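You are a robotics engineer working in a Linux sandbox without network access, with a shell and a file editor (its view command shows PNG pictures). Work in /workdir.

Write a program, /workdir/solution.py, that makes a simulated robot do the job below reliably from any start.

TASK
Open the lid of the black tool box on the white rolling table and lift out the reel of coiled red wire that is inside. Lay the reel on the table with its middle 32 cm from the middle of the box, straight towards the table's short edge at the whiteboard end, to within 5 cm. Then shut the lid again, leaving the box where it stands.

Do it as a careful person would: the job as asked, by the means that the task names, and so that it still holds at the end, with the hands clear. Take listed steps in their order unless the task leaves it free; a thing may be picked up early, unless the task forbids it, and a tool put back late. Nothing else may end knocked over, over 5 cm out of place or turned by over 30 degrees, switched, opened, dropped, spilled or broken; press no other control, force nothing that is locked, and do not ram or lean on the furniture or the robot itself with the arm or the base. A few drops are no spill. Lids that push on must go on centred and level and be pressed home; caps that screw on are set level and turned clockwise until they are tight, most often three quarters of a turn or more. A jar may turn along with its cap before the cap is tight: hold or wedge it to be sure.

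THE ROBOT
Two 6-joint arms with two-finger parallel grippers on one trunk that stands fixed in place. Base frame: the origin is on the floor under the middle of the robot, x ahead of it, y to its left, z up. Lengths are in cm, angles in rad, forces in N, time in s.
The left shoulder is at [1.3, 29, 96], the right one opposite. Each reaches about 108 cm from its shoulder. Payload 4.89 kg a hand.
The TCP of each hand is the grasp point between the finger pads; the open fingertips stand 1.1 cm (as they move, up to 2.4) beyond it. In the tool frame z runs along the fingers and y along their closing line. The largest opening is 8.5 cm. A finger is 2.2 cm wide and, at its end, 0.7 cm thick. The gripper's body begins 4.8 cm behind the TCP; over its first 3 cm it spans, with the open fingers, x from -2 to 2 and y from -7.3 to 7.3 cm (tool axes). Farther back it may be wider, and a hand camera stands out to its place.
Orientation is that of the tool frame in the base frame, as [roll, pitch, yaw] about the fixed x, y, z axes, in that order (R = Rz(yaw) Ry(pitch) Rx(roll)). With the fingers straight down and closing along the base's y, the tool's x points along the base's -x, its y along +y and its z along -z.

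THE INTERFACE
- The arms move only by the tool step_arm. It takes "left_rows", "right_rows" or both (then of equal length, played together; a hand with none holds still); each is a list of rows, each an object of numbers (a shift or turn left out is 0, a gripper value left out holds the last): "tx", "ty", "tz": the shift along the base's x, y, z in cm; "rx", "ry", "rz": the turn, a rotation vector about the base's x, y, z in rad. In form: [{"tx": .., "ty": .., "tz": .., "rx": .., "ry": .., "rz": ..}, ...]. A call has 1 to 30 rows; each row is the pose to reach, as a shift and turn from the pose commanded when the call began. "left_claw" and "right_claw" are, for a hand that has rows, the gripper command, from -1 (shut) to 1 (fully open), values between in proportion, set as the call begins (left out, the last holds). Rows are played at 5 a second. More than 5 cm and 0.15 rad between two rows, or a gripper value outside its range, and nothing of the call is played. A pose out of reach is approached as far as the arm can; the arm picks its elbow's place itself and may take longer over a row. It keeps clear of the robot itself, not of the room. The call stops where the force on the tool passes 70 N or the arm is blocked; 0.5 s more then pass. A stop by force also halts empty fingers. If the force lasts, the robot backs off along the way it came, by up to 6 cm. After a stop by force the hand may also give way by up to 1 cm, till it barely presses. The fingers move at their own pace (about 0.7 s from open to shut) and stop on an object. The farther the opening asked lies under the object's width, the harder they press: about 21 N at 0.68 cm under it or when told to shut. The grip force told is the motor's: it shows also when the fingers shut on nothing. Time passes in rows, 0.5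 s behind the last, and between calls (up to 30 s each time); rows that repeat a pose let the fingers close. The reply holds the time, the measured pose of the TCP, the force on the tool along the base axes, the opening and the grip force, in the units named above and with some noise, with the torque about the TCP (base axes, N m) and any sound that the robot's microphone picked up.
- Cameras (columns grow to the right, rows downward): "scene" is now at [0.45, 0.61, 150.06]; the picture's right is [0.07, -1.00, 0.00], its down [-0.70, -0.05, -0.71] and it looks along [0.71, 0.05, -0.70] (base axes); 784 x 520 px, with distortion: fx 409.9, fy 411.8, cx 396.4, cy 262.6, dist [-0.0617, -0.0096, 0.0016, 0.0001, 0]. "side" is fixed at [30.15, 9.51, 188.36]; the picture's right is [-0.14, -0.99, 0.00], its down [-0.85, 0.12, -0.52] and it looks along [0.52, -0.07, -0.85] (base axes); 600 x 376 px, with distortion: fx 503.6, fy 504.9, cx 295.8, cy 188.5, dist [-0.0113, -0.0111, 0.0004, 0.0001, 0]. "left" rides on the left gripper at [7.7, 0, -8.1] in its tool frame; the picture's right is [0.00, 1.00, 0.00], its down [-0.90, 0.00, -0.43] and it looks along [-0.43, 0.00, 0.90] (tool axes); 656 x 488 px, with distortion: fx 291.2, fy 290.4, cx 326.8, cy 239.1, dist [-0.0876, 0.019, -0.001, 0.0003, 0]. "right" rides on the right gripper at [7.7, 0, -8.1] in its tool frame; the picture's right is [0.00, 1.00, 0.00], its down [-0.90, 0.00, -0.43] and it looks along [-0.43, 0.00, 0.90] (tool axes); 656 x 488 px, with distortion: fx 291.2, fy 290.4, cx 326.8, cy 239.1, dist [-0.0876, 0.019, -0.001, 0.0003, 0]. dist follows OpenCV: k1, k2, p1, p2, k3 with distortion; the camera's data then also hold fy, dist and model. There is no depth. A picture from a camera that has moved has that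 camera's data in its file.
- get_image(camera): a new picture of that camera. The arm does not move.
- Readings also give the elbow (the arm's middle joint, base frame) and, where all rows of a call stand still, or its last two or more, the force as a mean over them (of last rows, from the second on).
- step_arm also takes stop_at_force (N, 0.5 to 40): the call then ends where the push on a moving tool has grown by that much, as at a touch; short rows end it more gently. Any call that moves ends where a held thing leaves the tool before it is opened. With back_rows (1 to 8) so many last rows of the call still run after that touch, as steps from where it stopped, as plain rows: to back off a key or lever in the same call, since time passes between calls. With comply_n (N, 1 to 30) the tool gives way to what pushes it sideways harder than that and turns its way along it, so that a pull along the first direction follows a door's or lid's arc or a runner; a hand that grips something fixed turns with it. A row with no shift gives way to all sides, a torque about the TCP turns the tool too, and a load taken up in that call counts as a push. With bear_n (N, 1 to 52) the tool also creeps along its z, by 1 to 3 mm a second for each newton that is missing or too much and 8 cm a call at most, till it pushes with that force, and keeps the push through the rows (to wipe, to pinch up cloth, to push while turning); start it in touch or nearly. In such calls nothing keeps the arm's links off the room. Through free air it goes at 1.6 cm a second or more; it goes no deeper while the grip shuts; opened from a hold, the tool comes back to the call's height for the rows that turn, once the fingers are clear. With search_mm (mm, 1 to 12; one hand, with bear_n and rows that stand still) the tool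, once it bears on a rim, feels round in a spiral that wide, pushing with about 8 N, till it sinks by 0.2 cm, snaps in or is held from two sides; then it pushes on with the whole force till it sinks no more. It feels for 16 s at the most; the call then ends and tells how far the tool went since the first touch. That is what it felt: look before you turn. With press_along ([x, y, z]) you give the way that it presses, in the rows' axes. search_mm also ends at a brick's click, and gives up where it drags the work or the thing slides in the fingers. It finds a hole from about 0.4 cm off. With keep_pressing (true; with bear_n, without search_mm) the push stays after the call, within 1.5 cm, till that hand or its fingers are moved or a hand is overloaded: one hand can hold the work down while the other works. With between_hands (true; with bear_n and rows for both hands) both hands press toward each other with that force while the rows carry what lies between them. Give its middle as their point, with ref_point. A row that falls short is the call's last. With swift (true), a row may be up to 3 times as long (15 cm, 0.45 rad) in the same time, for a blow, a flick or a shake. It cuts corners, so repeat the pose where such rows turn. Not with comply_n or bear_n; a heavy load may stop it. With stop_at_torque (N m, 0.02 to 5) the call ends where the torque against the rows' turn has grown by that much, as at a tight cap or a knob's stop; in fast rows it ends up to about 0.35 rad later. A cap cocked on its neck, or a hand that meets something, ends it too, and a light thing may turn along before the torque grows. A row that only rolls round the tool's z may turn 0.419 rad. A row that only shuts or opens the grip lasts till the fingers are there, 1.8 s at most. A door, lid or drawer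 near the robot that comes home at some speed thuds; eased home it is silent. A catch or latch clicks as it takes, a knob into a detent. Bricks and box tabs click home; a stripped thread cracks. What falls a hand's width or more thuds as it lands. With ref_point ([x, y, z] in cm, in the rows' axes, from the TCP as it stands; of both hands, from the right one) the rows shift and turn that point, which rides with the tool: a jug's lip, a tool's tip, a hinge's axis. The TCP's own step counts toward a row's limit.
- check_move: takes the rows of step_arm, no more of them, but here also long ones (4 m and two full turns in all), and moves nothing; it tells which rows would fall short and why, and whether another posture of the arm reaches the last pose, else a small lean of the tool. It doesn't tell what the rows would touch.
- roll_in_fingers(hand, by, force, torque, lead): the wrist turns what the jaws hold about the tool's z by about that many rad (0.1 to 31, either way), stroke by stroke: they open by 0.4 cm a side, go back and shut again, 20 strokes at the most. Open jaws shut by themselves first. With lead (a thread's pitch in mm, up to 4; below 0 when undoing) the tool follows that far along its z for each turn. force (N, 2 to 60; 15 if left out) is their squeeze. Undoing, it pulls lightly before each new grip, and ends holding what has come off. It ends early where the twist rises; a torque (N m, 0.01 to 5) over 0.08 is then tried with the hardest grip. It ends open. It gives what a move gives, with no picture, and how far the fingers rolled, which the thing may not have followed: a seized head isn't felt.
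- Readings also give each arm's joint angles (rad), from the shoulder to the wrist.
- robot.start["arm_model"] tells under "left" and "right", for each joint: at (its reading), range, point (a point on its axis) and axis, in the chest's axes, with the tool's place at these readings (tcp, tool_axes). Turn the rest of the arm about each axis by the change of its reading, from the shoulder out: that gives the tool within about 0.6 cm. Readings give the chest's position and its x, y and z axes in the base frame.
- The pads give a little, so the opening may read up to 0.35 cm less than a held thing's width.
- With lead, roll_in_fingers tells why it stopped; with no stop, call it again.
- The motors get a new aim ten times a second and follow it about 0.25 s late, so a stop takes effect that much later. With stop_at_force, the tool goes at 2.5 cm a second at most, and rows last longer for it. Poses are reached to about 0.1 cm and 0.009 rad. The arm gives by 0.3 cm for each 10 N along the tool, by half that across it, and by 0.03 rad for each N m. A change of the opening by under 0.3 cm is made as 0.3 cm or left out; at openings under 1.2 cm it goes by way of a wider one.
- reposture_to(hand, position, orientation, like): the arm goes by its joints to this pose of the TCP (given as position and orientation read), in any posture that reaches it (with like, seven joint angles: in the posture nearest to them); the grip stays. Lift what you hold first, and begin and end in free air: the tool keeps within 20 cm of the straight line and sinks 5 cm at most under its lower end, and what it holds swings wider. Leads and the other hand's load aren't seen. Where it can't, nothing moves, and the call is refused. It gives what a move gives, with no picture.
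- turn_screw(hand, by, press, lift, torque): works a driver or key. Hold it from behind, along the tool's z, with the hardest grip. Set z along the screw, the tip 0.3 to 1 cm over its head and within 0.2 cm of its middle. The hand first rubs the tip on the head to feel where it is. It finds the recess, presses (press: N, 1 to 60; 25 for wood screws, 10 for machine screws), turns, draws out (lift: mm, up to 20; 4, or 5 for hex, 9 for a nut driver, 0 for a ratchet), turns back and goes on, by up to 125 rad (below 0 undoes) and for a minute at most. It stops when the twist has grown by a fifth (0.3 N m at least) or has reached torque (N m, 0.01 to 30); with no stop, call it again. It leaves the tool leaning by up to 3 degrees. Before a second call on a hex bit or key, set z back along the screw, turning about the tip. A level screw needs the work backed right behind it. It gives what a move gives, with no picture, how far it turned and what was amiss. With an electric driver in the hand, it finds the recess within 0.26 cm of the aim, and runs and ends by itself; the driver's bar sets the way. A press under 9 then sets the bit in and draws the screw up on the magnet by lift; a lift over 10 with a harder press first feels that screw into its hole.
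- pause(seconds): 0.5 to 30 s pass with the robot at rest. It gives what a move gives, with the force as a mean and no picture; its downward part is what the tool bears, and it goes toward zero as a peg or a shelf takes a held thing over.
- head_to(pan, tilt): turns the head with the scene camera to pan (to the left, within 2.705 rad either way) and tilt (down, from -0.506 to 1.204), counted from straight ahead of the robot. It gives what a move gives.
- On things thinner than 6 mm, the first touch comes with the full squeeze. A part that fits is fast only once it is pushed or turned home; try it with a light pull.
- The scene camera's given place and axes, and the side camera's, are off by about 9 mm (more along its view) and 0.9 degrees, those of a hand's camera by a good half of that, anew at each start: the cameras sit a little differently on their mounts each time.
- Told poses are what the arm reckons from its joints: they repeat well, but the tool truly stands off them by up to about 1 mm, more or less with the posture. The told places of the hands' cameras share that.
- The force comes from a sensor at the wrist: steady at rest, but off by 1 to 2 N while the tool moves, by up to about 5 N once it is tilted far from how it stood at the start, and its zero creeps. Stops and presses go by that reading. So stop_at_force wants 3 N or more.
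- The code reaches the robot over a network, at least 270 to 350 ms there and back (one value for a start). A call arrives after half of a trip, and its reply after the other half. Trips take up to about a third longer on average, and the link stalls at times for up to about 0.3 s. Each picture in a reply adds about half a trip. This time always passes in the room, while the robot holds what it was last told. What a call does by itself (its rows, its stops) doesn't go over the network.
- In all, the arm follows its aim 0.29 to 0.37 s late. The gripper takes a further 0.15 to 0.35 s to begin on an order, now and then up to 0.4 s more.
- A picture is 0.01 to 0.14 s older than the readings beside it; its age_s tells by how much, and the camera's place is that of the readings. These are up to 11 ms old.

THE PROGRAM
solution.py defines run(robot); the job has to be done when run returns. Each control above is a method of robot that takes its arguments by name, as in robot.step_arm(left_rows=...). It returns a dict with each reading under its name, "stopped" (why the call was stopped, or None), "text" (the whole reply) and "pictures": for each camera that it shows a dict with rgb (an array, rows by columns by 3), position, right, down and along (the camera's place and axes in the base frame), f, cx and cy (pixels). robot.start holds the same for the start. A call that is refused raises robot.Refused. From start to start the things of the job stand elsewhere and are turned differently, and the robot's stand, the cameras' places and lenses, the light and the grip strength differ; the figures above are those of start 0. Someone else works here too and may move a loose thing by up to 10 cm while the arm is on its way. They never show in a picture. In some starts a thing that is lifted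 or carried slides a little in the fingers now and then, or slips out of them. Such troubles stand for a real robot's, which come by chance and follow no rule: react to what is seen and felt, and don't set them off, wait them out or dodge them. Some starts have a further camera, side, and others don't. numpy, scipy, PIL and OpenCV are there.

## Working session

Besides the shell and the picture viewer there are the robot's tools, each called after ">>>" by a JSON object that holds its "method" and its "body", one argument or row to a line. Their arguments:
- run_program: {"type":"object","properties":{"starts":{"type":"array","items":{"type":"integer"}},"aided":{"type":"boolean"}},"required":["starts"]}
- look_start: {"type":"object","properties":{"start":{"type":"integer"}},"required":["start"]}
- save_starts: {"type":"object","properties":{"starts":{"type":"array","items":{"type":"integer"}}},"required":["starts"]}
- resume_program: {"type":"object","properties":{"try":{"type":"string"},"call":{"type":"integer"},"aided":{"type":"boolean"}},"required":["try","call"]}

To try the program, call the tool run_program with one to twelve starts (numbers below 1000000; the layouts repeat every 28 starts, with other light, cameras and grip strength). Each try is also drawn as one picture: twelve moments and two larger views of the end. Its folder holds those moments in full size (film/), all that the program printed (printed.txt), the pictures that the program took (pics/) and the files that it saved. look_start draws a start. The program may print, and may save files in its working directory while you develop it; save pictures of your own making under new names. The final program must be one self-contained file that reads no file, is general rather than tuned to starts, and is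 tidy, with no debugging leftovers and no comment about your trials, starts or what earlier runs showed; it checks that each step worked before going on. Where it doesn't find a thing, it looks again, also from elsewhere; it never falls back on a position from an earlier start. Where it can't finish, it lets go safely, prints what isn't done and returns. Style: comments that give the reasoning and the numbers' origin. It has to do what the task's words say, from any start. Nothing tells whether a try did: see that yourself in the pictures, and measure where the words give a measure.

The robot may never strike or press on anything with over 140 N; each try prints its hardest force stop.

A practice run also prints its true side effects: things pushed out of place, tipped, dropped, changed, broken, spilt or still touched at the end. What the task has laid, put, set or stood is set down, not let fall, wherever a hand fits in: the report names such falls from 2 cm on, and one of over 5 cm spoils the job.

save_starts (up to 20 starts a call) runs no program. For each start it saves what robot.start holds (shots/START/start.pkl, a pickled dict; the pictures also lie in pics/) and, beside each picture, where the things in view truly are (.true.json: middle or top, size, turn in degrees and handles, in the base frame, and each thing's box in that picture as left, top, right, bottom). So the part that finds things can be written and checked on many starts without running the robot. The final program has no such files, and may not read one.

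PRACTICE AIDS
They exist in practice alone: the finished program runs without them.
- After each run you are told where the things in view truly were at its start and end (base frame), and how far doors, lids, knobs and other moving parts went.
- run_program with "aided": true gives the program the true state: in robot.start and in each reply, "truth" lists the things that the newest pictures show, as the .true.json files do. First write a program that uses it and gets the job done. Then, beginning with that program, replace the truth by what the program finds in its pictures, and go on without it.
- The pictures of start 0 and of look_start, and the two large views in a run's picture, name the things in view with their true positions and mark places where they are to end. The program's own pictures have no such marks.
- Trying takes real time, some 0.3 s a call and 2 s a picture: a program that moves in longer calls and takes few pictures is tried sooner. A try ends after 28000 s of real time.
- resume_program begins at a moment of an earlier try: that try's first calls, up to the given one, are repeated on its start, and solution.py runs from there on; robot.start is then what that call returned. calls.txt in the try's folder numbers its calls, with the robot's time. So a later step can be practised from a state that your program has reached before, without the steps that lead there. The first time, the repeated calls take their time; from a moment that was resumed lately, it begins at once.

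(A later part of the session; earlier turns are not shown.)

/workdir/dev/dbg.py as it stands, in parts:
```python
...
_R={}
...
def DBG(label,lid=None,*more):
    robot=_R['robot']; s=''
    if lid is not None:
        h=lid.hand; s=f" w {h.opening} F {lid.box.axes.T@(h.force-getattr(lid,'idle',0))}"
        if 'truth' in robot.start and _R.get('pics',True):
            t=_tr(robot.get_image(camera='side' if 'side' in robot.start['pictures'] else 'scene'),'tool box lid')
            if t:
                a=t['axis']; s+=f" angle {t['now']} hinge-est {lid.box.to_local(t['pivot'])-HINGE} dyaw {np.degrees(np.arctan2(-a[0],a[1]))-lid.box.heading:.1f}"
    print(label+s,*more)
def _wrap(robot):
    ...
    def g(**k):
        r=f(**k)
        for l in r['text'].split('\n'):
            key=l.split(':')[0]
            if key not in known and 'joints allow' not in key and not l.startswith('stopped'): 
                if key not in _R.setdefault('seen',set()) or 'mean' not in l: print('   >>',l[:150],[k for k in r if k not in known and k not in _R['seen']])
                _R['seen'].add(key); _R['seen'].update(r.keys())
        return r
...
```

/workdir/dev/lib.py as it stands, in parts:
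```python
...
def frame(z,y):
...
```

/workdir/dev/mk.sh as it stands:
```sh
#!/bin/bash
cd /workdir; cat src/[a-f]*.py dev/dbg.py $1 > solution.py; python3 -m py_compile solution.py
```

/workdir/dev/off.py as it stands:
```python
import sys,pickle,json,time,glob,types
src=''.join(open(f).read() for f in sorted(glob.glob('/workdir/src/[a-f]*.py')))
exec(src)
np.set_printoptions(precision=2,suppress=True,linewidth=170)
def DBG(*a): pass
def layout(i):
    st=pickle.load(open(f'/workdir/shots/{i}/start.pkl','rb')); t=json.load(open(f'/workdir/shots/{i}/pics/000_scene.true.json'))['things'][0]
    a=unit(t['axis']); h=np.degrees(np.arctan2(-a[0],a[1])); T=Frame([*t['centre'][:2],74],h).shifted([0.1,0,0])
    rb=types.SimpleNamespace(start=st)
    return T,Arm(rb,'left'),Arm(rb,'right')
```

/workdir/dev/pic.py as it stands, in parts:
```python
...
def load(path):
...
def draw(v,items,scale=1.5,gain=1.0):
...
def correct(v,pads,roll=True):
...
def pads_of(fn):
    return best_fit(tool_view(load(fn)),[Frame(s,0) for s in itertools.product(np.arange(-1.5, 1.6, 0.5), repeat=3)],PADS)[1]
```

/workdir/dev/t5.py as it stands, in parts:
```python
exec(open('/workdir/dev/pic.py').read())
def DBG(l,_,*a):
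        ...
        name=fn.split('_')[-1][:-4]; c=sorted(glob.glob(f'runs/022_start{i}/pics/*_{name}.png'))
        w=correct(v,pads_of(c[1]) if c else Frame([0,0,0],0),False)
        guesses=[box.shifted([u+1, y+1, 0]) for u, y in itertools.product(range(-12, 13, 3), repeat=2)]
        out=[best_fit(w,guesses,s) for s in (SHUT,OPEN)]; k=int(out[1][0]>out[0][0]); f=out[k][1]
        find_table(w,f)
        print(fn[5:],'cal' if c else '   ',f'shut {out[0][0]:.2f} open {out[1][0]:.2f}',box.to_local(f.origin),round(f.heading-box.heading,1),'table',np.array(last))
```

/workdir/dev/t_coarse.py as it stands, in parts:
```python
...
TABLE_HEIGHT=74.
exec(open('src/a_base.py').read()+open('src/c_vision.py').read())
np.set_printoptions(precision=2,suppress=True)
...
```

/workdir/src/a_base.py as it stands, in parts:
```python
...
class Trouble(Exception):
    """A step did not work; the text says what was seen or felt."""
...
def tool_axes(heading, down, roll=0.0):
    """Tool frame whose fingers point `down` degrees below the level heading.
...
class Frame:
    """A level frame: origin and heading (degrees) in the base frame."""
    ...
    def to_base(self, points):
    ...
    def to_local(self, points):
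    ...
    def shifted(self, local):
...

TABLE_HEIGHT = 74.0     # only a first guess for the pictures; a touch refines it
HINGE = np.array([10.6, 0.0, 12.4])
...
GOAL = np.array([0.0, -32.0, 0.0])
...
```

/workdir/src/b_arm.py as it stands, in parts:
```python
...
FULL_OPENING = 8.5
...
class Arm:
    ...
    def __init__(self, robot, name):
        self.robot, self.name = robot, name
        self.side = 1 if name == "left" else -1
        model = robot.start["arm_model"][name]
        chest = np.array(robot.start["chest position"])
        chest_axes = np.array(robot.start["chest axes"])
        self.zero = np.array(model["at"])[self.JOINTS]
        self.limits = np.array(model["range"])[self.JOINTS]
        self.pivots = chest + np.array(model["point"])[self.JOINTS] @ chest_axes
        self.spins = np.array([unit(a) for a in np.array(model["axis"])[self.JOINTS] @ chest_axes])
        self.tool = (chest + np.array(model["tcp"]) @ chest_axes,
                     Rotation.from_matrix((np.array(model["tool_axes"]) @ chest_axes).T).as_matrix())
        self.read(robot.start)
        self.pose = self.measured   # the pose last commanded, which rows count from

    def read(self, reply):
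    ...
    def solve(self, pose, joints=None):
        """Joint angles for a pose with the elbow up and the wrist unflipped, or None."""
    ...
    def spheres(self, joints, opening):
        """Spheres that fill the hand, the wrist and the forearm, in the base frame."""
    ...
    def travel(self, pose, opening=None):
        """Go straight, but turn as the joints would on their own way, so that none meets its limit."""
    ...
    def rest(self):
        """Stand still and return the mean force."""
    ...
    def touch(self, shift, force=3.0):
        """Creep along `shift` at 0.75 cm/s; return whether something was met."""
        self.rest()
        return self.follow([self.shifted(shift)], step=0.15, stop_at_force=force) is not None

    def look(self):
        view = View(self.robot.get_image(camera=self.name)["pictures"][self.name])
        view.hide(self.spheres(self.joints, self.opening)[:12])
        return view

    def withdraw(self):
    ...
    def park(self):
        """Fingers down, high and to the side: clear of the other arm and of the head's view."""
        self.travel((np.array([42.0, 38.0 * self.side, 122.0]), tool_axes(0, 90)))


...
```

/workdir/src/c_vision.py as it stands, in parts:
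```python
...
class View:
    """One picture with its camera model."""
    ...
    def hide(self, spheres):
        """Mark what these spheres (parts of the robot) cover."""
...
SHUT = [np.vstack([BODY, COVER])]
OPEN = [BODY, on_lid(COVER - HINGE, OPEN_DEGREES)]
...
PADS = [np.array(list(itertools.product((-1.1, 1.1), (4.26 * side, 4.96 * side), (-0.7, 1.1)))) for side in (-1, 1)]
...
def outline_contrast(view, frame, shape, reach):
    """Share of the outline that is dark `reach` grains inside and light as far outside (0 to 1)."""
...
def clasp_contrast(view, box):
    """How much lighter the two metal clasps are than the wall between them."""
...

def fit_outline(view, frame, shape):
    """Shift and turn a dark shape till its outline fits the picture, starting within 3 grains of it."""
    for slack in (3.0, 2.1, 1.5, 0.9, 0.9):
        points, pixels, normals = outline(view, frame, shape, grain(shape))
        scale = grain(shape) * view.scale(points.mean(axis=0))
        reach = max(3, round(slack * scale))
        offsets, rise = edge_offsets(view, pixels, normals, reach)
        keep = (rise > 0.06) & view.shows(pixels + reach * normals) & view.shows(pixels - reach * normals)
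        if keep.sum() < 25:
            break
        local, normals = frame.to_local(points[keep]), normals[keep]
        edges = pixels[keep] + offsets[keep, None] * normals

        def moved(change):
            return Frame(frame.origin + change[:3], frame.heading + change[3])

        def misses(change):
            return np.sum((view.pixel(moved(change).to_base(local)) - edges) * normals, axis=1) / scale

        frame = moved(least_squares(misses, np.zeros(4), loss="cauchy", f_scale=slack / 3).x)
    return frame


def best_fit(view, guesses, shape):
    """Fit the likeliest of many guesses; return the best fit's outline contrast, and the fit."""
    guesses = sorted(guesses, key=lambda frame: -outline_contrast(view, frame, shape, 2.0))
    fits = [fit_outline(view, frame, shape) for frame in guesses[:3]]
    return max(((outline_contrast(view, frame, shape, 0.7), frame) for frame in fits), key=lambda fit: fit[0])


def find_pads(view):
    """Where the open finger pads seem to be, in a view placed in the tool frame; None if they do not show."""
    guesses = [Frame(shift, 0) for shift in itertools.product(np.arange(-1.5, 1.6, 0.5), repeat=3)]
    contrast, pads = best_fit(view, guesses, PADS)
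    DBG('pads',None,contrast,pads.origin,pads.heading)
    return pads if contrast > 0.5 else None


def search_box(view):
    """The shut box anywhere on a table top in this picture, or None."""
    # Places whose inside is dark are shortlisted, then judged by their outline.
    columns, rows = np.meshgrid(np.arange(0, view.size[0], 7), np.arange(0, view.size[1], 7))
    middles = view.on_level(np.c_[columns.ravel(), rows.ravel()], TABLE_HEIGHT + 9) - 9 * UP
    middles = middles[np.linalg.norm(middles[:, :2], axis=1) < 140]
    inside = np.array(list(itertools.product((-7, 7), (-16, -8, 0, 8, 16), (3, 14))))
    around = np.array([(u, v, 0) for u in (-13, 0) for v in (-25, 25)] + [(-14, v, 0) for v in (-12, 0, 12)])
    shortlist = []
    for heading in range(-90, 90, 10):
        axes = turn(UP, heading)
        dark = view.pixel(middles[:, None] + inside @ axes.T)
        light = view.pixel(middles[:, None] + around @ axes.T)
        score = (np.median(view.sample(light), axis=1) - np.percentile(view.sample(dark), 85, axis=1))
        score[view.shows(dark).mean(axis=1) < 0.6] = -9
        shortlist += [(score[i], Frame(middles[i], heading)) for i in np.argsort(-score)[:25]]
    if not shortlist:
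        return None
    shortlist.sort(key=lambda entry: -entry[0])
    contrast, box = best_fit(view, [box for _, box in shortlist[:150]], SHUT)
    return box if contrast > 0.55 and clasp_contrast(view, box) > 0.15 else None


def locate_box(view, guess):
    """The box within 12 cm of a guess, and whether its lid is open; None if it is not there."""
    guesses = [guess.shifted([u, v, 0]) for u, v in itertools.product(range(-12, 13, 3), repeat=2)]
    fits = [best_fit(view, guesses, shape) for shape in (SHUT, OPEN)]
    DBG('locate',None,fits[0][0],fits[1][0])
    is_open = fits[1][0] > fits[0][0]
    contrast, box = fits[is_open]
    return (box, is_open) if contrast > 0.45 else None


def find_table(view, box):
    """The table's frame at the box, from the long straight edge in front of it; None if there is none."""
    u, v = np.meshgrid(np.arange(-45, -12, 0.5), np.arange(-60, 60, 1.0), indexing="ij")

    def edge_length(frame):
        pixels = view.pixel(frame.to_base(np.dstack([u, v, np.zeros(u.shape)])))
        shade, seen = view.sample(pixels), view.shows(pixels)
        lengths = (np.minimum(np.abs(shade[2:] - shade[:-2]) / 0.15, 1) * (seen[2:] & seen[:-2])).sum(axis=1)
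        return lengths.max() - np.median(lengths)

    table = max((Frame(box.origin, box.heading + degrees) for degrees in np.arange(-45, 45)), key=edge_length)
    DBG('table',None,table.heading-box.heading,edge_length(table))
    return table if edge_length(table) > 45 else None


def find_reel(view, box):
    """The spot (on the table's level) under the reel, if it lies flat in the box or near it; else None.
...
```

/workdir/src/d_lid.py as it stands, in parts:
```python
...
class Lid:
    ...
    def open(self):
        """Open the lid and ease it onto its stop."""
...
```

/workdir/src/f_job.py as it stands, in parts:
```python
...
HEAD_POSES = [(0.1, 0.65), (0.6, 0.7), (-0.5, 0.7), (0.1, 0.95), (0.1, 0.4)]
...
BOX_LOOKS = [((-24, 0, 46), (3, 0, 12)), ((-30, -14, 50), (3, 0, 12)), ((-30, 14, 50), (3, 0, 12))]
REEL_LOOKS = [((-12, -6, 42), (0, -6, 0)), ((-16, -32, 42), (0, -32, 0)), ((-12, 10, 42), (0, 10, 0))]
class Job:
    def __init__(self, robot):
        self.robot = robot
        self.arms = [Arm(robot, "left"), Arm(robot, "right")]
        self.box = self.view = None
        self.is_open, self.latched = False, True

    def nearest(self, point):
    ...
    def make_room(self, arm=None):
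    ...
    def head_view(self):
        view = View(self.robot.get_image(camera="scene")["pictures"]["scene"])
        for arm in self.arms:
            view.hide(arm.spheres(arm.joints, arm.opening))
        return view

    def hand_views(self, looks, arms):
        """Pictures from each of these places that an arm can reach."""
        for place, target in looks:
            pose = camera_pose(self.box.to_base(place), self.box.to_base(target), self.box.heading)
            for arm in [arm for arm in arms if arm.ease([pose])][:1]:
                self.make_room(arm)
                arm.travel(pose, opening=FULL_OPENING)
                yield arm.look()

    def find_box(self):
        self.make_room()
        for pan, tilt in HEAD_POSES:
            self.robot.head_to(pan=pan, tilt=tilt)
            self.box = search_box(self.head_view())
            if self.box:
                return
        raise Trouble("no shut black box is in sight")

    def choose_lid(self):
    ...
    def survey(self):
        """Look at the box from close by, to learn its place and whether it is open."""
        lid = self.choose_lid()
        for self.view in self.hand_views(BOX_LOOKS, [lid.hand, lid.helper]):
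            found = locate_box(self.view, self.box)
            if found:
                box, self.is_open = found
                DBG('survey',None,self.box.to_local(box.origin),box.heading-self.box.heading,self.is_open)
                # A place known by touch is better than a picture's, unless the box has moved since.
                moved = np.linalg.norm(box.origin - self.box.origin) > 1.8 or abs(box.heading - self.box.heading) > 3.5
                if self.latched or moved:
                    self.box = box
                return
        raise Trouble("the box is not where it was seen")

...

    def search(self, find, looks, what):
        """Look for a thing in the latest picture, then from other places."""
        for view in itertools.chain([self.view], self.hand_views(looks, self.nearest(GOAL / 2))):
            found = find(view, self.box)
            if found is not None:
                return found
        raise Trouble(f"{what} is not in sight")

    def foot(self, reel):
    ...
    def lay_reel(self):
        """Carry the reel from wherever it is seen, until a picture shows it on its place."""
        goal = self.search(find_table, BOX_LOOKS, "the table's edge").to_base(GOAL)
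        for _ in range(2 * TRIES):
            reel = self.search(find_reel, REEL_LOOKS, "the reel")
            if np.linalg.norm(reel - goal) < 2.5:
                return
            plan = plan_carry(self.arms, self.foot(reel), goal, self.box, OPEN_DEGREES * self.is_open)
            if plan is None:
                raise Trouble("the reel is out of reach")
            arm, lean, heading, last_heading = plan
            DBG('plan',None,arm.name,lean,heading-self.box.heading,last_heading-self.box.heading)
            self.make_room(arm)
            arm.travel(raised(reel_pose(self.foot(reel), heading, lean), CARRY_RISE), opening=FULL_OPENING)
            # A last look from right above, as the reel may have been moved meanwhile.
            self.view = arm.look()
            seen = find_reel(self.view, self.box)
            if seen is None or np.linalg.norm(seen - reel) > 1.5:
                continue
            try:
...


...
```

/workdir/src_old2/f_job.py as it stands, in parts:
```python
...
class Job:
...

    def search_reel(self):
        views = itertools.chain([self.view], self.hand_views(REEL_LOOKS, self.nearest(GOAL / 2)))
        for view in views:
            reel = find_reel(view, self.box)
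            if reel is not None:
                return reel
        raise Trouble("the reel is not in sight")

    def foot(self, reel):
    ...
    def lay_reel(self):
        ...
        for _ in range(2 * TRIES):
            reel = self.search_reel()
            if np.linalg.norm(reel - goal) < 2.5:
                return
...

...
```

```bash
cd /workdir && python3 - <<'E'
def sub(p,pairs):
    s=open(p).read()
    for old,new in pairs:
        assert s.count(old)==1,(p,old,s.count(old))
        s=s.replace(old,new)
    open(p,'w').write(s)
sub('src/c_vision.py',[
('''def fit_outline(view, frame, shape):
    """Shift and turn a dark shape till its outline fits the picture, starting within 3 grains of it."""''',
'''def fit_outline(view, frame, shape, free):
    """Move a dark shape till its outline fits the picture, starting within 3 grains of it.

    `free` names what may change: x, y, z and h (the heading).
    """
    ways = np.eye(4)[["xyzh".index(letter) for letter in free]]'''),
("            return Frame(frame.origin + change[:3], frame.heading + change[3])",
 "            return Frame(frame.origin + change @ ways[:, :3], frame.heading + change @ ways[:, 3])"),
("np.zeros(4), loss","np.zeros(len(free)), loss"),
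("def best_fit(view, guesses, shape):","def best_fit(view, guesses, shape, free):"),
("fit_outline(view, frame, shape) for","fit_outline(view, frame, shape, free) for"),
('''    """Where the open finger pads seem to be, in a view placed in the tool frame; None if they do not show."""''',
 '''    """How far from their place the open pads seem to be, in a view placed in the tool frame; or None."""'''),
("best_fit(view, guesses, PADS)","best_fit(view, guesses, PADS, \"xyz\")"),
("return pads if contrast > 0.5 else None","# About 40% of this outline runs over the dark fingers and gives no contrast.\n    return pads.origin if contrast > 0.35 and np.linalg.norm(pads.origin) < 2.8 else None"),
("""    contrast, box = best_fit(view, [box for _, box in shortlist[:150]], SHUT)
    return box if contrast > 0.55 and clasp_contrast(view, box) > 0.15 else None""",
"""    # The height is left free only to take up the error of the camera's place.
    contrast, box = best_fit(view, [box for _, box in shortlist[:150]], SHUT, "xyzh")
    DBG('search',None,contrast,clasp_contrast(view, box),box.origin[2])
    if contrast < 0.6 or clasp_contrast(view, box) < 0.15 or abs(box.origin[2] - TABLE_HEIGHT) > 8:
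        return None
    return Frame([*box.origin[:2], TABLE_HEIGHT], box.heading)"""),
("best_fit(view, guesses, shape) for shape in (SHUT, OPEN)","best_fit(view, guesses, shape, \"xyh\") for shape in (SHUT, OPEN)"),
('''    """The table's frame at the box, from the long straight edge in front of it; None if there is none."""''',
'''    """The table's heading, from the long straight edge in front of the box; None if there is none."""'''),
("return table if edge_length(table) > 45 else None","return table.heading if edge_length(table) > 55 else None"),
])
sub('src/a_base.py',[("TABLE_HEIGHT = 74.0     # only a first guess for the pictures; a touch refines it","TABLE_HEIGHT = 74.0     # for the pictures; a touch refines it")])
sub('src/b_arm.py',[("""        self.read(robot.start)
""","""        self.camera_error = np.zeros(3)
        self.read(robot.start)
"""),
("""    def look(self):
        view = View(self.robot.get_image(camera=self.name)["pictures"][self.name])
        view.hide(self.spheres(self.joints, self.opening)[:12])
        return view
""","""    def picture(self):
        reply = self.robot.get_image(camera=self.name)
        self.read(reply)
        return View(reply["pictures"][self.name])

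    def calibrate(self):
        \"\"\"The camera may sit 1.5 cm off its stated place; its picture of the pads shows by how much.\"\"\"
        for heading in (0, 40, -40):
            # Tipped back, the dark fingers show against the light floor.
            self.travel((self.parking, tool_axes(heading, 120)), opening=FULL_OPENING)
            view = self.picture()
            place, axes = self.measured
            view.place, view.axes = (view.place - place) @ axes, view.axes @ axes
            error = find_pads(view)
            if error is not None:
                self.camera_error = error
                return
        print(f"The {self.name} camera does not show the pads; it is used as stated.")

    def look(self):
        view = self.picture()
        view.place -= self.measured[1] @ self.camera_error
        view.hide(self.spheres(self.joints, self.opening)[:12])
        return view
"""),
("""        \"\"\"Fingers down, high and to the side: clear of the other arm and of the head's view.\"\"\"
        self.travel((np.array([42.0, 38.0 * self.side, 122.0]), tool_axes(0, 90)))""",
"""        self.travel((self.parking, tool_axes(0, 90)))"""),
("""        model = robot.start["arm_model"][name]
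""","""        # High and to the side: clear of the other arm and of the head's view.
        self.parking = np.array([42.0, 38.0 * self.side, 122.0])
        model = robot.start["arm_model"][name]
"""),
])
sub('src/f_job.py',[("""        self.make_room()
        for pan, tilt in HEAD_POSES:
            self.robot.head_to(pan=pan, tilt=tilt)
            self.box = search_box(self.head_view())
            if self.box:
                return
        raise Trouble("no shut black box is in sight")
""","""        for arm in self.arms:
            arm.calibrate()
            arm.park()
        for pan, tilt in HEAD_POSES:
            self.robot.head_to(pan=pan, tilt=tilt)
            view = self.head_view()
            self.box = search_box(view)
            self.table_heading = find_table(view, self.box) if self.box else None
            if self.table_heading is not None:
                return
        raise Trouble("no shut black box behind a table's edge is in sight")
"""),
("self.box = self.view = None","self.box = self.table_heading = self.view = None"),
("""    def search(self, find, looks, what):
        \"\"\"Look for a thing in the latest picture, then from other places.\"\"\"
        for view in itertools.chain([self.view], self.hand_views(looks, self.nearest(GOAL / 2))):
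            found = find(view, self.box)
            if found is not None:
                return found
        raise Trouble(f"{what} is not in sight")
""","""    def search_reel(self):
        \"\"\"Look for the reel in the latest picture, then from other places.\"\"\"
        for view in itertools.chain([self.view], self.hand_views(REEL_LOOKS, self.nearest(GOAL / 2))):
            reel = find_reel(view, self.box)
            if reel is not None:
                return reel
        raise Trouble("the reel is not in sight")
"""),
("""self.search(find_table, BOX_LOOKS, "the table's edge").to_base(GOAL)""","Frame(self.box.origin, self.table_heading).to_base(GOAL)"),
("""self.search(find_reel, REEL_LOOKS, "the reel")""","self.search_reel()"),
("np.linalg.norm(reel - goal) < 2.5","np.linalg.norm(reel - goal) < 2.0"),
])
sub('dev/pic.py',[("repeat=3)],PADS)[1]","repeat=3)],PADS,'xyz')[1]")])
sub('dev/t5.py',[("best_fit(w,guesses,s)","best_fit(w,guesses,s,'xyh')"),("pads_of(c[1]) if c else Frame([0,0,0],0)","pads_of(c[1] if c else sorted(glob.glob(d+f'/pics/*_{name}.png'))[1])"),("        find_table(w,f)\n",""),(",'table',np.array(last)","")])
E
python3 dev/t5.py 017 020 | cut -c1-110
cat > dev/t6.py <<'E'
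exec(open('/workdir/dev/pic.py').read())
def DBG(l,_,*a): print(l,np.array(a),end=' ')
for d in sorted(sum([glob.glob(f'runs/{p}_start*') for p in sys.argv[1:]],[])):
    i=int(d.split('start')[1]); box,L,R=layout(i%28)
    fn=sorted(glob.glob(d+'/pics/*_scene.png'))[1]; v=load(fn); print(d[5:],end=' ')
    for a in (L,R): v.hide(a.spheres(a.solve((a.parking,tool_axes(0,90))),8.5))
    b=search_box(v)
    if b is None: print(None); continue
    h=find_table(v,b); print(box.to_local(b.origin)[:2],round(b.heading-box.heading,1),h and round(h-box.heading,1))
E
python3 dev/t6.py 017 020 022
```

```text
017_start10/pics/009_right.png cal shut 0.95 open 0.47 [-0.07  0.42  0.  ] -0.1
017_start10/pics/077_right.png cal shut 0.47 open 0.91 [0.06 0.91 0.  ] -0.3
017_start10/pics/099_right.png cal shut 0.47 open 0.90 [0.08 0.97 0.  ] -0.5
017_start10/pics/153_right.png cal shut 0.94 open 0.51 [2.94 0.92 0.  ] -2.2
017_start19/pics/009_left.png     shut 0.94 open 0.71 [0.08 0.08 0.  ] -0.2
017_start19/pics/081_left.png     shut 0.64 open 0.97 [0.41 0.07 0.  ] -0.5
017_start19/pics/104_left.png     shut 0.62 open 0.96 [ 0.41 -0.04  0.  ] -0.2
017_start19/pics/158_left.png     shut 0.99 open 0.49 [ 3.25 -0.52  0.  ] 1.6
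017_start2/pics/009_left.png cal shut 0.92 open 0.68 [-0.13 -0.    0.  ] -0.3
017_start2/pics/081_left.png cal shut 0.57 open 0.87 [-0.3  -0.36  0.  ] 0.4
017_start2/pics/107_left.png cal shut 0.63 open 0.83 [-0.15  0.17  0.  ] -0.8
017_start2/pics/165_left.png cal shut 0.98 open 0.45 [ 2.75 -0.62  0.  ] 3.2
017_start8/pics/009_left.png cal shut 1.00 open 0.42 [-0.1  -0.08  0.  ] -0.2
017_start8/pics/078_left.png cal shut 0.59 open 0.95 [ 0.14 -0.24  0.  ] 0.1
017_start8/pics/100_left.png cal shut 0.60 open 0.94 [ 0.15 -0.16  0.  ] 0.0
017_start8/pics/155_left.png cal shut 0.96 open 0.75 [ 0.33 -0.07  0.  ] -0.5
020_start15/pics/009_left.png     shut 0.94 open 0.48 [-0.24  0.1   0.  ] 0.1
020_start15/pics/074_left.png     shut 0.55 open 0.93 [-0.17  0.51  0.  ] -0.4
020_start15/pics/096_left.png     shut 0.56 open 0.96 [-0.12 -0.12  0.  ] 0.9
020_start15/pics/140_left.png     shut 0.93 open 0.55 [-0.22  0.11  0.  ] 0.3
020_start22/pics/009_left.png     shut 0.97 open 0.77 [ 0.02 -0.34  0.  ] -0.2
020_start22/pics/072_left.png     shut 0.63 open 0.94 [ 0.22 -0.56  0.  ] 0.6
020_start22/pics/094_left.png     shut 0.68 open 0.94 [ 0.16 -0.5   0.  ] 0.3
020_start22/pics/138_left.png     shut 0.95 open 0.66 [ 0.09 -0.28  0.  ] -0.1
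020_start27/pics/009_right.png     shut 0.84 open 0.53 [0.31 0.18 0.  ] 0.1
020_start27/pics/027_right.png     shut 0.95 open 0.49 [1.76 0.   0.  ] 0.5
020_start27/pics/104_right.png     shut 0.45 open 0.95 [2.18 0.89 0.  ] -0.1
020_start27/pics/141_right.png     shut 0.47 open 0.96 [2.15 0.9  0.  ] -0.1
020_start27/pics/176_left.png     shut 0.89 open 0.41 [ 2.42 -0.43  0.  ] 4.6
020_start27/pics/189_right.png     shut 0.82 open 0.53 [ 2.31 -1.07  0.  ] 7.2
020_start27/pics/204_right.png     shut 0.95 open 0.50 [ 2.21 -0.55  0.  ] 5.7
020_start27/pics/207_right.png     shut 0.94 open 0.48 [ 2.3  -0.39  0.  ] 5.0
020_start3/pics/009_left.png cal shut 0.90 open 0.65 [0.15 0.12 0.  ] 0.6
020_start3/pics/069_left.png cal shut 0.56 open 0.92 [0.09 0.04 0.  ] -0.1
020_start3/pics/088_left.png cal shut 0.57 open 0.92 [ 0.2  -0.34  0.  ] 0.6
020_start3/pics/107_left.png cal shut 0.57 open 0.93 [ 0.09 -0.31  0.  ] 0.5
020_start3/pics/125_left.png cal shut 0.56 open 0.93 [ 0.11 -0.33  0.  ] 0.6
020_start3/pics/143_left.png cal shut 0.58 open 0.93 [ 0.11 -0.3   0.  ] 0.8
017_start10 search [ 1.    0.79 74.56] table [ 0.   91.19] [-2.33 -1.7 ] -0.9 -0.9
017_start19 search [ 1.    0.6  75.38] table [ 0.   84.61] [0.18 0.32] 0.3 0.3
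017_start2 search [ 1.    0.74 75.48] table [ 0.   92.61] [0.47 0.72] 0.5 0.5
017_start8 search [ 1.    0.75 73.36] table [ 0.   76.07] [-3.97 -1.21] 1.1 1.1
020_start15 search [ 1.    0.67 75.55] table [ 0.   86.88] [-0.56 -0.08] 1.0 1.0
020_start22 search [ 1.    0.71 74.65] table [ 0.   88.08] [-0.45 -0.86] -0.6 -0.6
020_start27 search [ 1.    0.84 76.57] table [ 0.   93.78] [1.77 0.88] 0.4 0.4
020_start3 search [ 0.99  0.74 76.72] table [ 0.  71.7] [-1.16 -0.75] -0.8 -0.8
022_start0 search [ 1.    0.81 73.9 ] table [ 0.   81.07] [-0.78 -1.27] 0.5 0.5
022_start1 search [ 1.    0.74 74.41] table [ 0.   88.87] [1.41 0.21] -0.0 -0.0
022_start10 search [ 1.    0.8  74.57] table [ 0.   90.85] [-2.34 -1.7 ] -0.9 -0.9
022_start11 search [ 1.    0.76 75.01] table [ 0.   91.25] [-0.14  1.  ] 0.1 0.1
022_start2 search [ 1.    0.7  75.49] table [ 0.   92.23] [0.46 0.71] 0.4 0.4
022_start3 search [ 0.99  0.77 76.71] table [ 0.   70.62] [-1.13 -0.72] -0.7 -0.7
022_start4 search [ 1.    0.71 74.29] table [ 0.   78.27] [-0.55 -1.55] 0.5 0.5
022_start5 search [ 1.    0.74 74.49] table [ 0.   86.49] [ 0.16 -0.94] -0.8 -0.8
022_start6 search [ 1.    0.77 75.47] table [ 0.   88.88] [-1.01  1.24] 0.9 0.9
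022_start7 search [ 1.    0.8  76.88] table [ 0.   90.97] [-0.13  0.59] -1.0 -1.0
022_start8 search [ 1.    0.74 73.36] table [ 0.   75.88] [-3.96 -1.21] 1.1 1.1
022_start9 search [ 1.    0.63 75.51] table [ 0.   89.32] [-0.64 -0.03] -0.9 -0.9
```

```bash
cd /workdir && sed -i 's/return (box, is_open) if contrast > 0.45 else None/return (box, is_open) if contrast > 0.7 else None/; s/if contrast < 0.6 or clasp/if contrast < 0.7 or clasp/' src/c_vision.py && sed -i 's/> 1.8 or abs(box.heading - self.box.heading) > 3.5/> 1.2 or abs(box.heading - self.box.heading) > 2.5/' src/f_job.py && python3 - <<'E'
s=open('/workdir/dev/dbg.py').read()
s=s.replace("""    print(label+s,*more)""","""    print(label+s,*[round(float(m),2) if isinstance(m,(float,np.floating)) else m for m in more])""")
s=s.replace("""                if key not in _R.setdefault('seen',set()) or 'mean' not in l: print('   >>',l[:150],[k for k in r if k not in known and k not in _R['seen']])
                _R['seen'].add(key); _R['seen'].update(r.keys())""","""                if 'mean' not in l: print('   >>',r['time_s'],l[:150])""")
open('/workdir/dev/dbg.py','w').write(s)
E
dev/mk.sh
```

```text
(no output)
```

>>> {"method": "run_program", "body": {
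  "starts": [27,3,11,0]
}}

```text
start 27: the program crashed; ended at 2 s after 2 calls; force stops 0; side effects: none; picture: runs/023_start27/film.png
truly, at the start (base frame, cm): tool box lid middle [84.9, -0.7, 90.7], turned to -0.0 degrees (shut 0.0, open 105.0); rolling table top top [98.5, 25.3, 74.0], turned -90.0 degrees
truly, at the end (base frame, cm): tool box lid middle [84.9, -0.7, 90.7], turned to -0.0 degrees (shut 0.0, open 105.0); rolling table top top [98.5, 25.3, 74.0], turned -90.0 degrees
truly, parts that move: tool box lid turns from 0 (shut) to 105 (open) degrees: -0 at the start, -0 to -0 on the way, -0 at the end
Traceback (most recent call last):
  File "solution.py", line 1125, in run
    step()
    ~~~~^^
  File "solution.py", line 1019, in find_box
    arm.calibrate()
    ~~~~~~~~~~~~~^^
  File "solution.py", line 286, in calibrate
    view = self.picture()
  File "solution.py", line 278, in picture
    self.read(reply)
    ~~~~~~~~~^^^^^^^
  File "solution.py", line 166, in read
    self.measured = (value("position"), Rotation.from_euler("xyz", value("orientation")).as_matrix())
                     ~~~~~^^^^^^^^^^^^
  File "solution.py", line 165, in value
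    return np.array(reply[f"{self.name}_{key}"], float)
                    ~~~~~^^^^^^^^^^^^^^^^^^^^^^
KeyError: 'left_position'

start 3: the program crashed; ended at 3 s after 2 calls; force stops 0; side effects: none; picture: runs/023_start3/film.png
truly, at the start (base frame, cm): tool box lid middle [80.7, 8.4, 90.7], turned to -0.0 degrees (shut 0.0, open 105.0); rolling table top top [108.7, 17.2, 74.0], turned -135.0 degrees
truly, at the end (base frame, cm): tool box lid middle [80.7, 8.4, 90.7], turned to -0.0 degrees (shut 0.0, open 105.0); rolling table top top [108.7, 17.2, 74.0], turned -135.0 degrees
truly, parts that move: tool box lid turns from 0 (shut) to 105 (open) degrees: -0 at the start, -0 to -0 on the way, -0 at the end
Traceback (most recent call last):
  File "solution.py", line 1125, in run
    step()
    ~~~~^^
  File "solution.py", line 1019, in find_box
    arm.calibrate()
    ~~~~~~~~~~~~~^^
  File "solution.py", line 286, in calibrate
    view = self.picture()
  File "solution.py", line 278, in picture
    self.read(reply)
    ~~~~~~~~~^^^^^^^
  File "solution.py", line 166, in read
    self.measured = (value("position"), Rotation.from_euler("xyz", value("orientation")).as_matrix())
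                     ~~~~~^^^^^^^^^^^^
  File "solution.py", line 165, in value
    return np.array(reply[f"{self.name}_{key}"], float)
                    ~~~~~^^^^^^^^^^^^^^^^^^^^^^
KeyError: 'left_position'

start 11: the program crashed; ended at 3 s after 2 calls; force stops 0; side effects: none; picture: runs/023_start11/film.png
truly, at the start (base frame, cm): tool box lid middle [84.9, 2.1, 90.7], turned to -0.0 degrees (shut 0.0, open 105.0); rolling table top top [98.5, 28.1, 74.0], turned -90.0 degrees
truly, at the end (base frame, cm): tool box lid middle [84.9, 2.1, 90.7], turned to -0.0 degrees (shut 0.0, open 105.0); rolling table top top [98.5, 28.1, 74.0], turned -90.0 degrees
truly, parts that move: tool box lid turns from 0 (shut) to 105 (open) degrees: -0 at the start, -0 to -0 on the way, -0 at the end
Traceback (most recent call last):
  File "solution.py", line 1125, in run
    step()
    ~~~~^^
  File "solution.py", line 1019, in find_box
    arm.calibrate()
    ~~~~~~~~~~~~~^^
  File "solution.py", line 286, in calibrate
    view = self.picture()
  File "solution.py", line 278, in picture
    self.read(reply)
    ~~~~~~~~~^^^^^^^
  File "solution.py", line 166, in read
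    self.measured = (value("position"), Rotation.from_euler("xyz", value("orientation")).as_matrix())
                     ~~~~~^^^^^^^^^^^^
  File "solution.py", line 165, in value
    return np.array(reply[f"{self.name}_{key}"], float)
                    ~~~~~^^^^^^^^^^^^^^^^^^^^^^
KeyError: 'left_position'

start 0: the program crashed; ended at 3 s after 2 calls; force stops 0; side effects: none; picture: runs/023_start0/film.png
truly, at the start (base frame, cm): tool box lid middle [86.5, 9.6, 90.7], turned to -0.0 degrees (shut 0.0, open 105.0)
truly, at the end (base frame, cm): tool box lid middle [86.5, 9.6, 90.7], turned to -0.0 degrees (shut 0.0, open 105.0)
truly, parts that move: tool box lid turns from 0 (shut) to 105 (open) degrees: -0 at the start, -0 to -0 on the way, -0 at the end
Traceback (most recent call last):
  File "solution.py", line 1125, in run
    step()
    ~~~~^^
  File "solution.py", line 1019, in find_box
    arm.calibrate()
    ~~~~~~~~~~~~~^^
  File "solution.py", line 286, in calibrate
    view = self.picture()
  File "solution.py", line 278, in picture
    self.read(reply)
    ~~~~~~~~~^^^^^^^
  File "solution.py", line 166, in read
    self.measured = (value("position"), Rotation.from_euler("xyz", value("orientation")).as_matrix())
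                     ~~~~~^^^^^^^^^^^^
  File "solution.py", line 165, in value
    return np.array(reply[f"{self.name}_{key}"], float)
                    ~~~~~^^^^^^^^^^^^^^^^^^^^^^
KeyError: 'left_position'
```

```bash
cd /workdir && python3 - <<'E'
p='src/b_arm.py'; s=open(p).read()
s=s.replace('''        reply = self.robot.get_image(camera=self.name)
        self.read(reply)
        return View(reply["pictures"][self.name])
''','''        self.rest()
        return View(self.robot.get_image(camera=self.name)["pictures"][self.name])
''')
open(p,'w').write(s)
E
dev/mk.sh
```

```text
(no output)
```

>>> {"method": "run_program", "body": {
  "starts": [27,3,11,0]
}}

```text
start 27: the program ran to its end; ended at 282 s after 118 calls; force stops 0; side effects: none; picture: runs/024_start27/film.png
truly, at the start (base frame, cm): tool box lid middle [84.9, -0.7, 90.7], turned to -0.0 degrees (shut 0.0, open 105.0); rolling table top top [98.5, 25.3, 74.0], turned -90.0 degrees
truly, at the end (base frame, cm): tool box lid middle [85.0, -0.7, 90.7], turned to -0.0 degrees (shut 0.0, open 105.0); wire reel middle [85.2, -33.3, 75.4], turned -89.0 degrees; rolling table top top [98.5, 25.3, 74.0], turned -90.0 degrees
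truly, parts that move: tool box lid turns from 0 (shut) to 105 (open) degrees: -0 at the start, -0 to 105 on the way, -0 at the end
pads 0.55 [ 0.85 -0.43 -1.65] 0.0
pads 0.48 [ 0.63 -0.94 -1.01] 0.0
search 1.0 0.87 76.52
table 0.0 92.84
locate 0.94 0.47
survey [-1.87 -1.14  0.  ] -0.24 False
lip w 3.59 F [-1.6 -0.2 -1.2]
popped w 0.84 F [ 2.43  0.02 -0.5 ]
propped w 0.84 F [ 2.47  0.52 -3.68] [-0.01 -0.11 -0.55]
changed w 1.32 F [1.27 0.28 0.17]
open w 5.04 F [0.5  0.41 1.38]
locate 0.49 0.87
survey [0.24 0.8  0.  ] -0.63 True
reel [ 0.55 -7.65  0.88  1.71  0.29  0.09]
plan right 0 60.0 60.0
reel [ 0.55 -7.65  0.9   1.81  0.3   0.12]
gripped 5.56
carried 5.56
landed True [ 0.18 -0.05 -0.06] 5.56
reel [  0.1  -32.4    0.69   1.83   0.23   0.13]
locate 0.48 0.89
survey [0.31 0.77 0.  ] -0.64 True
regrip w 1.32 F [-0.18 -0.05 -0.03]
propped w 1.32 F [ 0.67 -1.87 -1.49] [-0.03  0.01 -0.04]
before w 3.57 F [-0.07  0.38  0.23]
felt w 3.57 F [-0.37  0.18  0.73]
changed w 0.84 F [2.98 0.13 1.94]
ajar w 0.84 F [-3.69 -0.46 -0.31]
away w 3.59 F [ 0.29 -0.06 -1.33]
first w 0.0 F [0.89 0.24 1.77] 0.24
   >> 263.0 heard: click
pressed w 0.0 F [1.39 0.14 2.17] -0.42
then w 0.0 F [0.19 0.04 1.17] -0.43
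locate 0.94 0.55
survey [-0.27  0.36  0.  ] -0.68 False
reel [  0.4  -32.1    1.05   1.58   0.35   0.27]
The reel lies on its place and the lid is shut.

start 3: the program ran to its end; ended at 290 s after 119 calls; force stops 0; side effects: none; picture: runs/024_start3/film.png
truly, at the start (base frame, cm): tool box lid middle [80.7, 8.4, 90.7], turned to -0.0 degrees (shut 0.0, open 105.0); rolling table top top [108.7, 17.2, 74.0], turned -135.0 degrees
truly, at the end (base frame, cm): tool box lid middle [80.5, 9.2, 90.7], turned to -0.0 degrees (shut 0.0, open 105.0); wire reel middle [58.3, -14.6, 75.4], turned -135.0 degrees; rolling table top top [108.7, 17.2, 74.0], turned -135.0 degrees
truly, parts that move: tool box lid turns from 0 (shut) to 105 (open) degrees: -0 at the start, -0 to 105 on the way, -0 at the end
pads 0.51 [ 0.16  0.48 -1.08] 0.0
pads 0.48 [-0.46 -0.16  0.68] 0.0
search 0.99 0.77 76.7
table 1.0 69.0
locate 0.89 0.56
survey [1.11 0.82 0.  ] 1.43 False
lip w 3.64 F [0.5  0.63 2.3 ]
popped w 0.79 F [ 0.39 -0.22 -2.13]
propped w 0.79 F [ 2.49 -0.42 -5.87] [ 0.01 -0.02 -0.68]
changed w 1.33 F [ 0.78  0.32 -0.11]
open w 5.04 F [ 0.28  0.14 -0.42]
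locate 0.52 0.78
survey [ 0.37 -0.39  0.  ] 1.7 True
reel [ 0.4  -7.65  0.97  1.5   0.32  0.08]
plan left 0 60.0 60.0
reel [ 0.55 -7.8   0.95  1.61  0.32  0.12]
gripped 5.54
carried 5.54
landed True [ 0.05 -0.19 -0.11] 5.54
reel [ -0.2  -32.4    0.72   1.85   0.24   0.25]
locate 0.54 0.75
survey [ 0.42 -0.45  0.  ] 1.84 True
regrip w 1.33 F [-1.6  -0.3   0.06]
propped w 1.22 F [-6.26  1.76 13.91] [0.02 0.   0.74]
before w 3.6 F [-0.49  0.23 -0.19]
felt w 3.6 F [-0.99  0.03  0.01]
changed w 0.97 F [6.95 0.89 4.57]
ajar w 0.83 F [-1.62  0.73 -0.31]
away w 3.6 F [ 0.93 -0.58 -0.7 ]
   >> 266.1 heard: click
first w 0.0 F [ 0.36 -0.71 -0.9 ] -0.69
pressed w 0.0 F [-0.29 -1.34  1.3 ] -0.69
then w 0.0 F [ 0.14 -1.06 -0.6 ] -0.68
locate 0.93 0.63
survey [-0.39  0.34  0.  ] 0.94 False
reel [  0.1  -31.65   0.89   1.49   0.3    0.21]
The reel lies on its place and the lid is shut.

start 11: the program ran to its end; ended at 294 s after 117 calls; force stops 0; side effects: none; picture: runs/024_start11/film.png
truly, at the start (base frame, cm): tool box lid middle [84.9, 2.1, 90.7], turned to -0.0 degrees (shut 0.0, open 105.0); rolling table top top [98.5, 28.1, 74.0], turned -90.0 degrees
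truly, at the end (base frame, cm): tool box lid middle [84.7, 1.9, 90.7], turned to -0.0 degrees (shut 0.0, open 105.0); wire reel middle [84.9, -30.2, 75.4], turned -90.0 degrees; rolling table top top [98.5, 28.1, 74.0], turned -90.0 degrees
truly, parts that move: tool box lid turns from 0 (shut) to 105 (open) degrees: -0 at the start, -0 to 105 on the way, -0 at the end
pads 0.56 [-0.19 -0.01 -0.41] 0.0
pads 0.59 [ 0.03  0.31 -0.29] 0.0
search 1.0 0.76 75.02
table 0.0 91.24
locate 0.9 0.53
survey [-0.03 -1.22  0.  ] -0.61 False
lip w 3.55 F [ 0.16  3.7  -1.9 ]
popped w 0.83 F [ 1.81  0.69 -0.64]
propped w 0.83 F [ 2.23 -1.83 -3.43] [ 0.07 -0.01 -0.38]
changed w 1.31 F [ 0.97  0.47 -0.61]
open w 5.04 F [ 0.29 -1.73  1.75]
locate 0.52 0.91
survey [-0.46 -0.67  0.  ] 0.77 True
reel [-0.2  -8.25  1.02  1.7   0.34  0.1 ]
plan right 0 60.0 60.0
reel [-0.05 -8.1   0.97  1.75  0.32  0.11]
gripped 5.57
carried 5.57
landed True [-0.05  0.03  0.03] 5.57
reel [  0.1  -32.25   0.99   1.9    0.33   0.15]
locate 0.56 0.88
survey [-0.45  0.22  0.  ] -1.74 True
regrip w 1.31 F [-2.34  0.08 -0.12]
propped w 1.31 F [-2.37  2.24 -0.06] [-0.01 -0.05 -0.22]
before w 3.55 F [ 0.14 -0.66  0.4 ]
felt w 3.55 F [-0.36 -0.96  1.2 ]
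changed w 0.83 F [ 1.27 -0.12  1.78]
ajar w 0.83 F [-3.52  3.01 -0.9 ]
away w 3.6 F [-0.2  2.8 -1.1]
   >> 270.4 heard: click
first w 0.0 F [-0.68  0.49  0.8 ] -0.2
pressed w 0.0 F [-0.88  0.99  1.6 ] -0.2
then w 0.0 F [-0.98  0.69  1.3 ] -0.2
locate 0.96 0.6
survey [-0.44 -0.12  0.  ] -0.17 False
reel [ -0.05 -31.65   1.28   1.69   0.43   0.25]
The reel lies on its place and the lid is shut.

start 0: the program ran to its end; ended at 195 s after 90 calls; force stops 0; side effects: none; picture: runs/024_start0/film.png
truly, at the start (base frame, cm): tool box lid middle [86.5, 9.6, 90.7], turned to -0.0 degrees (shut 0.0, open 105.0)
truly, at the end (base frame, cm): tool box lid middle [99.7, -3.2, 95.7], turned to 105.0 degrees (shut 0.0, open 105.0); wire reel middle [64.3, -13.4, 75.4], turned -135.0 degrees; rolling table top top [114.5, 18.4, 74.0], turned -135.0 degrees
truly, parts that move: tool box lid turns from 0 (shut) to 105 (open) degrees: -0 at the start, -0 to 105 on the way, 105 at the end
pads 0.59 [ 0.67 -0.47 -0.8 ] 0.0
pads 0.47 [-0.1  -0.28 -0.41] 0.0
search 1.0 0.78 73.91
table 0.0 81.34
locate 0.94 0.58
survey [0.29 1.13 0.  ] 0.02 False
lip w 3.55 F [-0.8  -3.04  5.3 ]
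popped w 0.8 F [ 2.75 -1.39 -2.98]
propped w 0.8 F [ 2.83  1.16 -8.27] [ 0.01 -0.   -0.52]
changed w 1.32 F [ 1.52  0.29 -0.05]
open w 5.08 F [ 0.63  1.28 -4.08]
locate 0.48 0.63
locate 0.48 0.72
survey [-0.02  0.68  0.  ] -0.89 True
reel [-0.35 -7.95  0.53  1.16  0.18  0.13]
plan left 0 60.0 60.0
reel [ 0.55 -7.95  1.04  1.73  0.35  0.19]
gripped 5.55
carried 5.55
landed True [ 0.08 -0.13 -0.05] 5.55
reel [  0.1  -32.25   0.59   1.49   0.2    0.13]
locate 0.51 0.64
locate 0.48 0.7
locate 0.53 0.62
Stopped, as the box is not where it was seen. Not done: shut the lid; see that the reel is still on its place; park the hands
```

```bash
cd /workdir && cat > dev/t7.py <<'E'
exec(open('/workdir/dev/pic.py').read())
ims=[]
for i,d,k in ((0,'024_start0',3),(0,'024_start0',4),(3,'024_start3',3),(11,'024_start11',3)):
    box,L,R=layout(i); fs=sorted(glob.glob(f'runs/{d}/pics/*_left.png')); w=correct(load(fs[k]),pads_of(fs[1]),False)
    guesses=[box.shifted([u, y, 0]) for u, y in itertools.product(range(-12, 13, 3), repeat=2)]
    c,f=best_fit(w,guesses,OPEN,'xyh'); print(fs[k],c,box.to_local(f.origin),f.heading-box.heading,outline_contrast(w,box,OPEN,.7))
    ims.append(draw(w,[(box,OPEN,(0,255,0)),(f,OPEN,(255,0,0))],1.4))
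Image.fromarray(np.vstack([np.hstack(ims[:2]),np.hstack(ims[2:])])).save('dev/v.png')
E
python3 dev/t7.py
```

```text
runs/024_start0/pics/077_left.png 0.8713043876316237 [0.22 0.55 0.  ] -0.7589190854833774 0.9489257370216259
runs/024_start0/pics/081_left.png 0.6625337146577381 [0.1  0.37 0.  ] -1.293191453613865 0.7315405891055152
runs/024_start3/pics/077_left.png 0.9437369210379464 [0.38 0.31 0.  ] 0.7933866935122751 0.8975692204066685
runs/024_start11/pics/075_left.png 0.9597881541532629 [-0.25 -0.58  0.  ] -0.6193006774582831 0.9289914299460018
```

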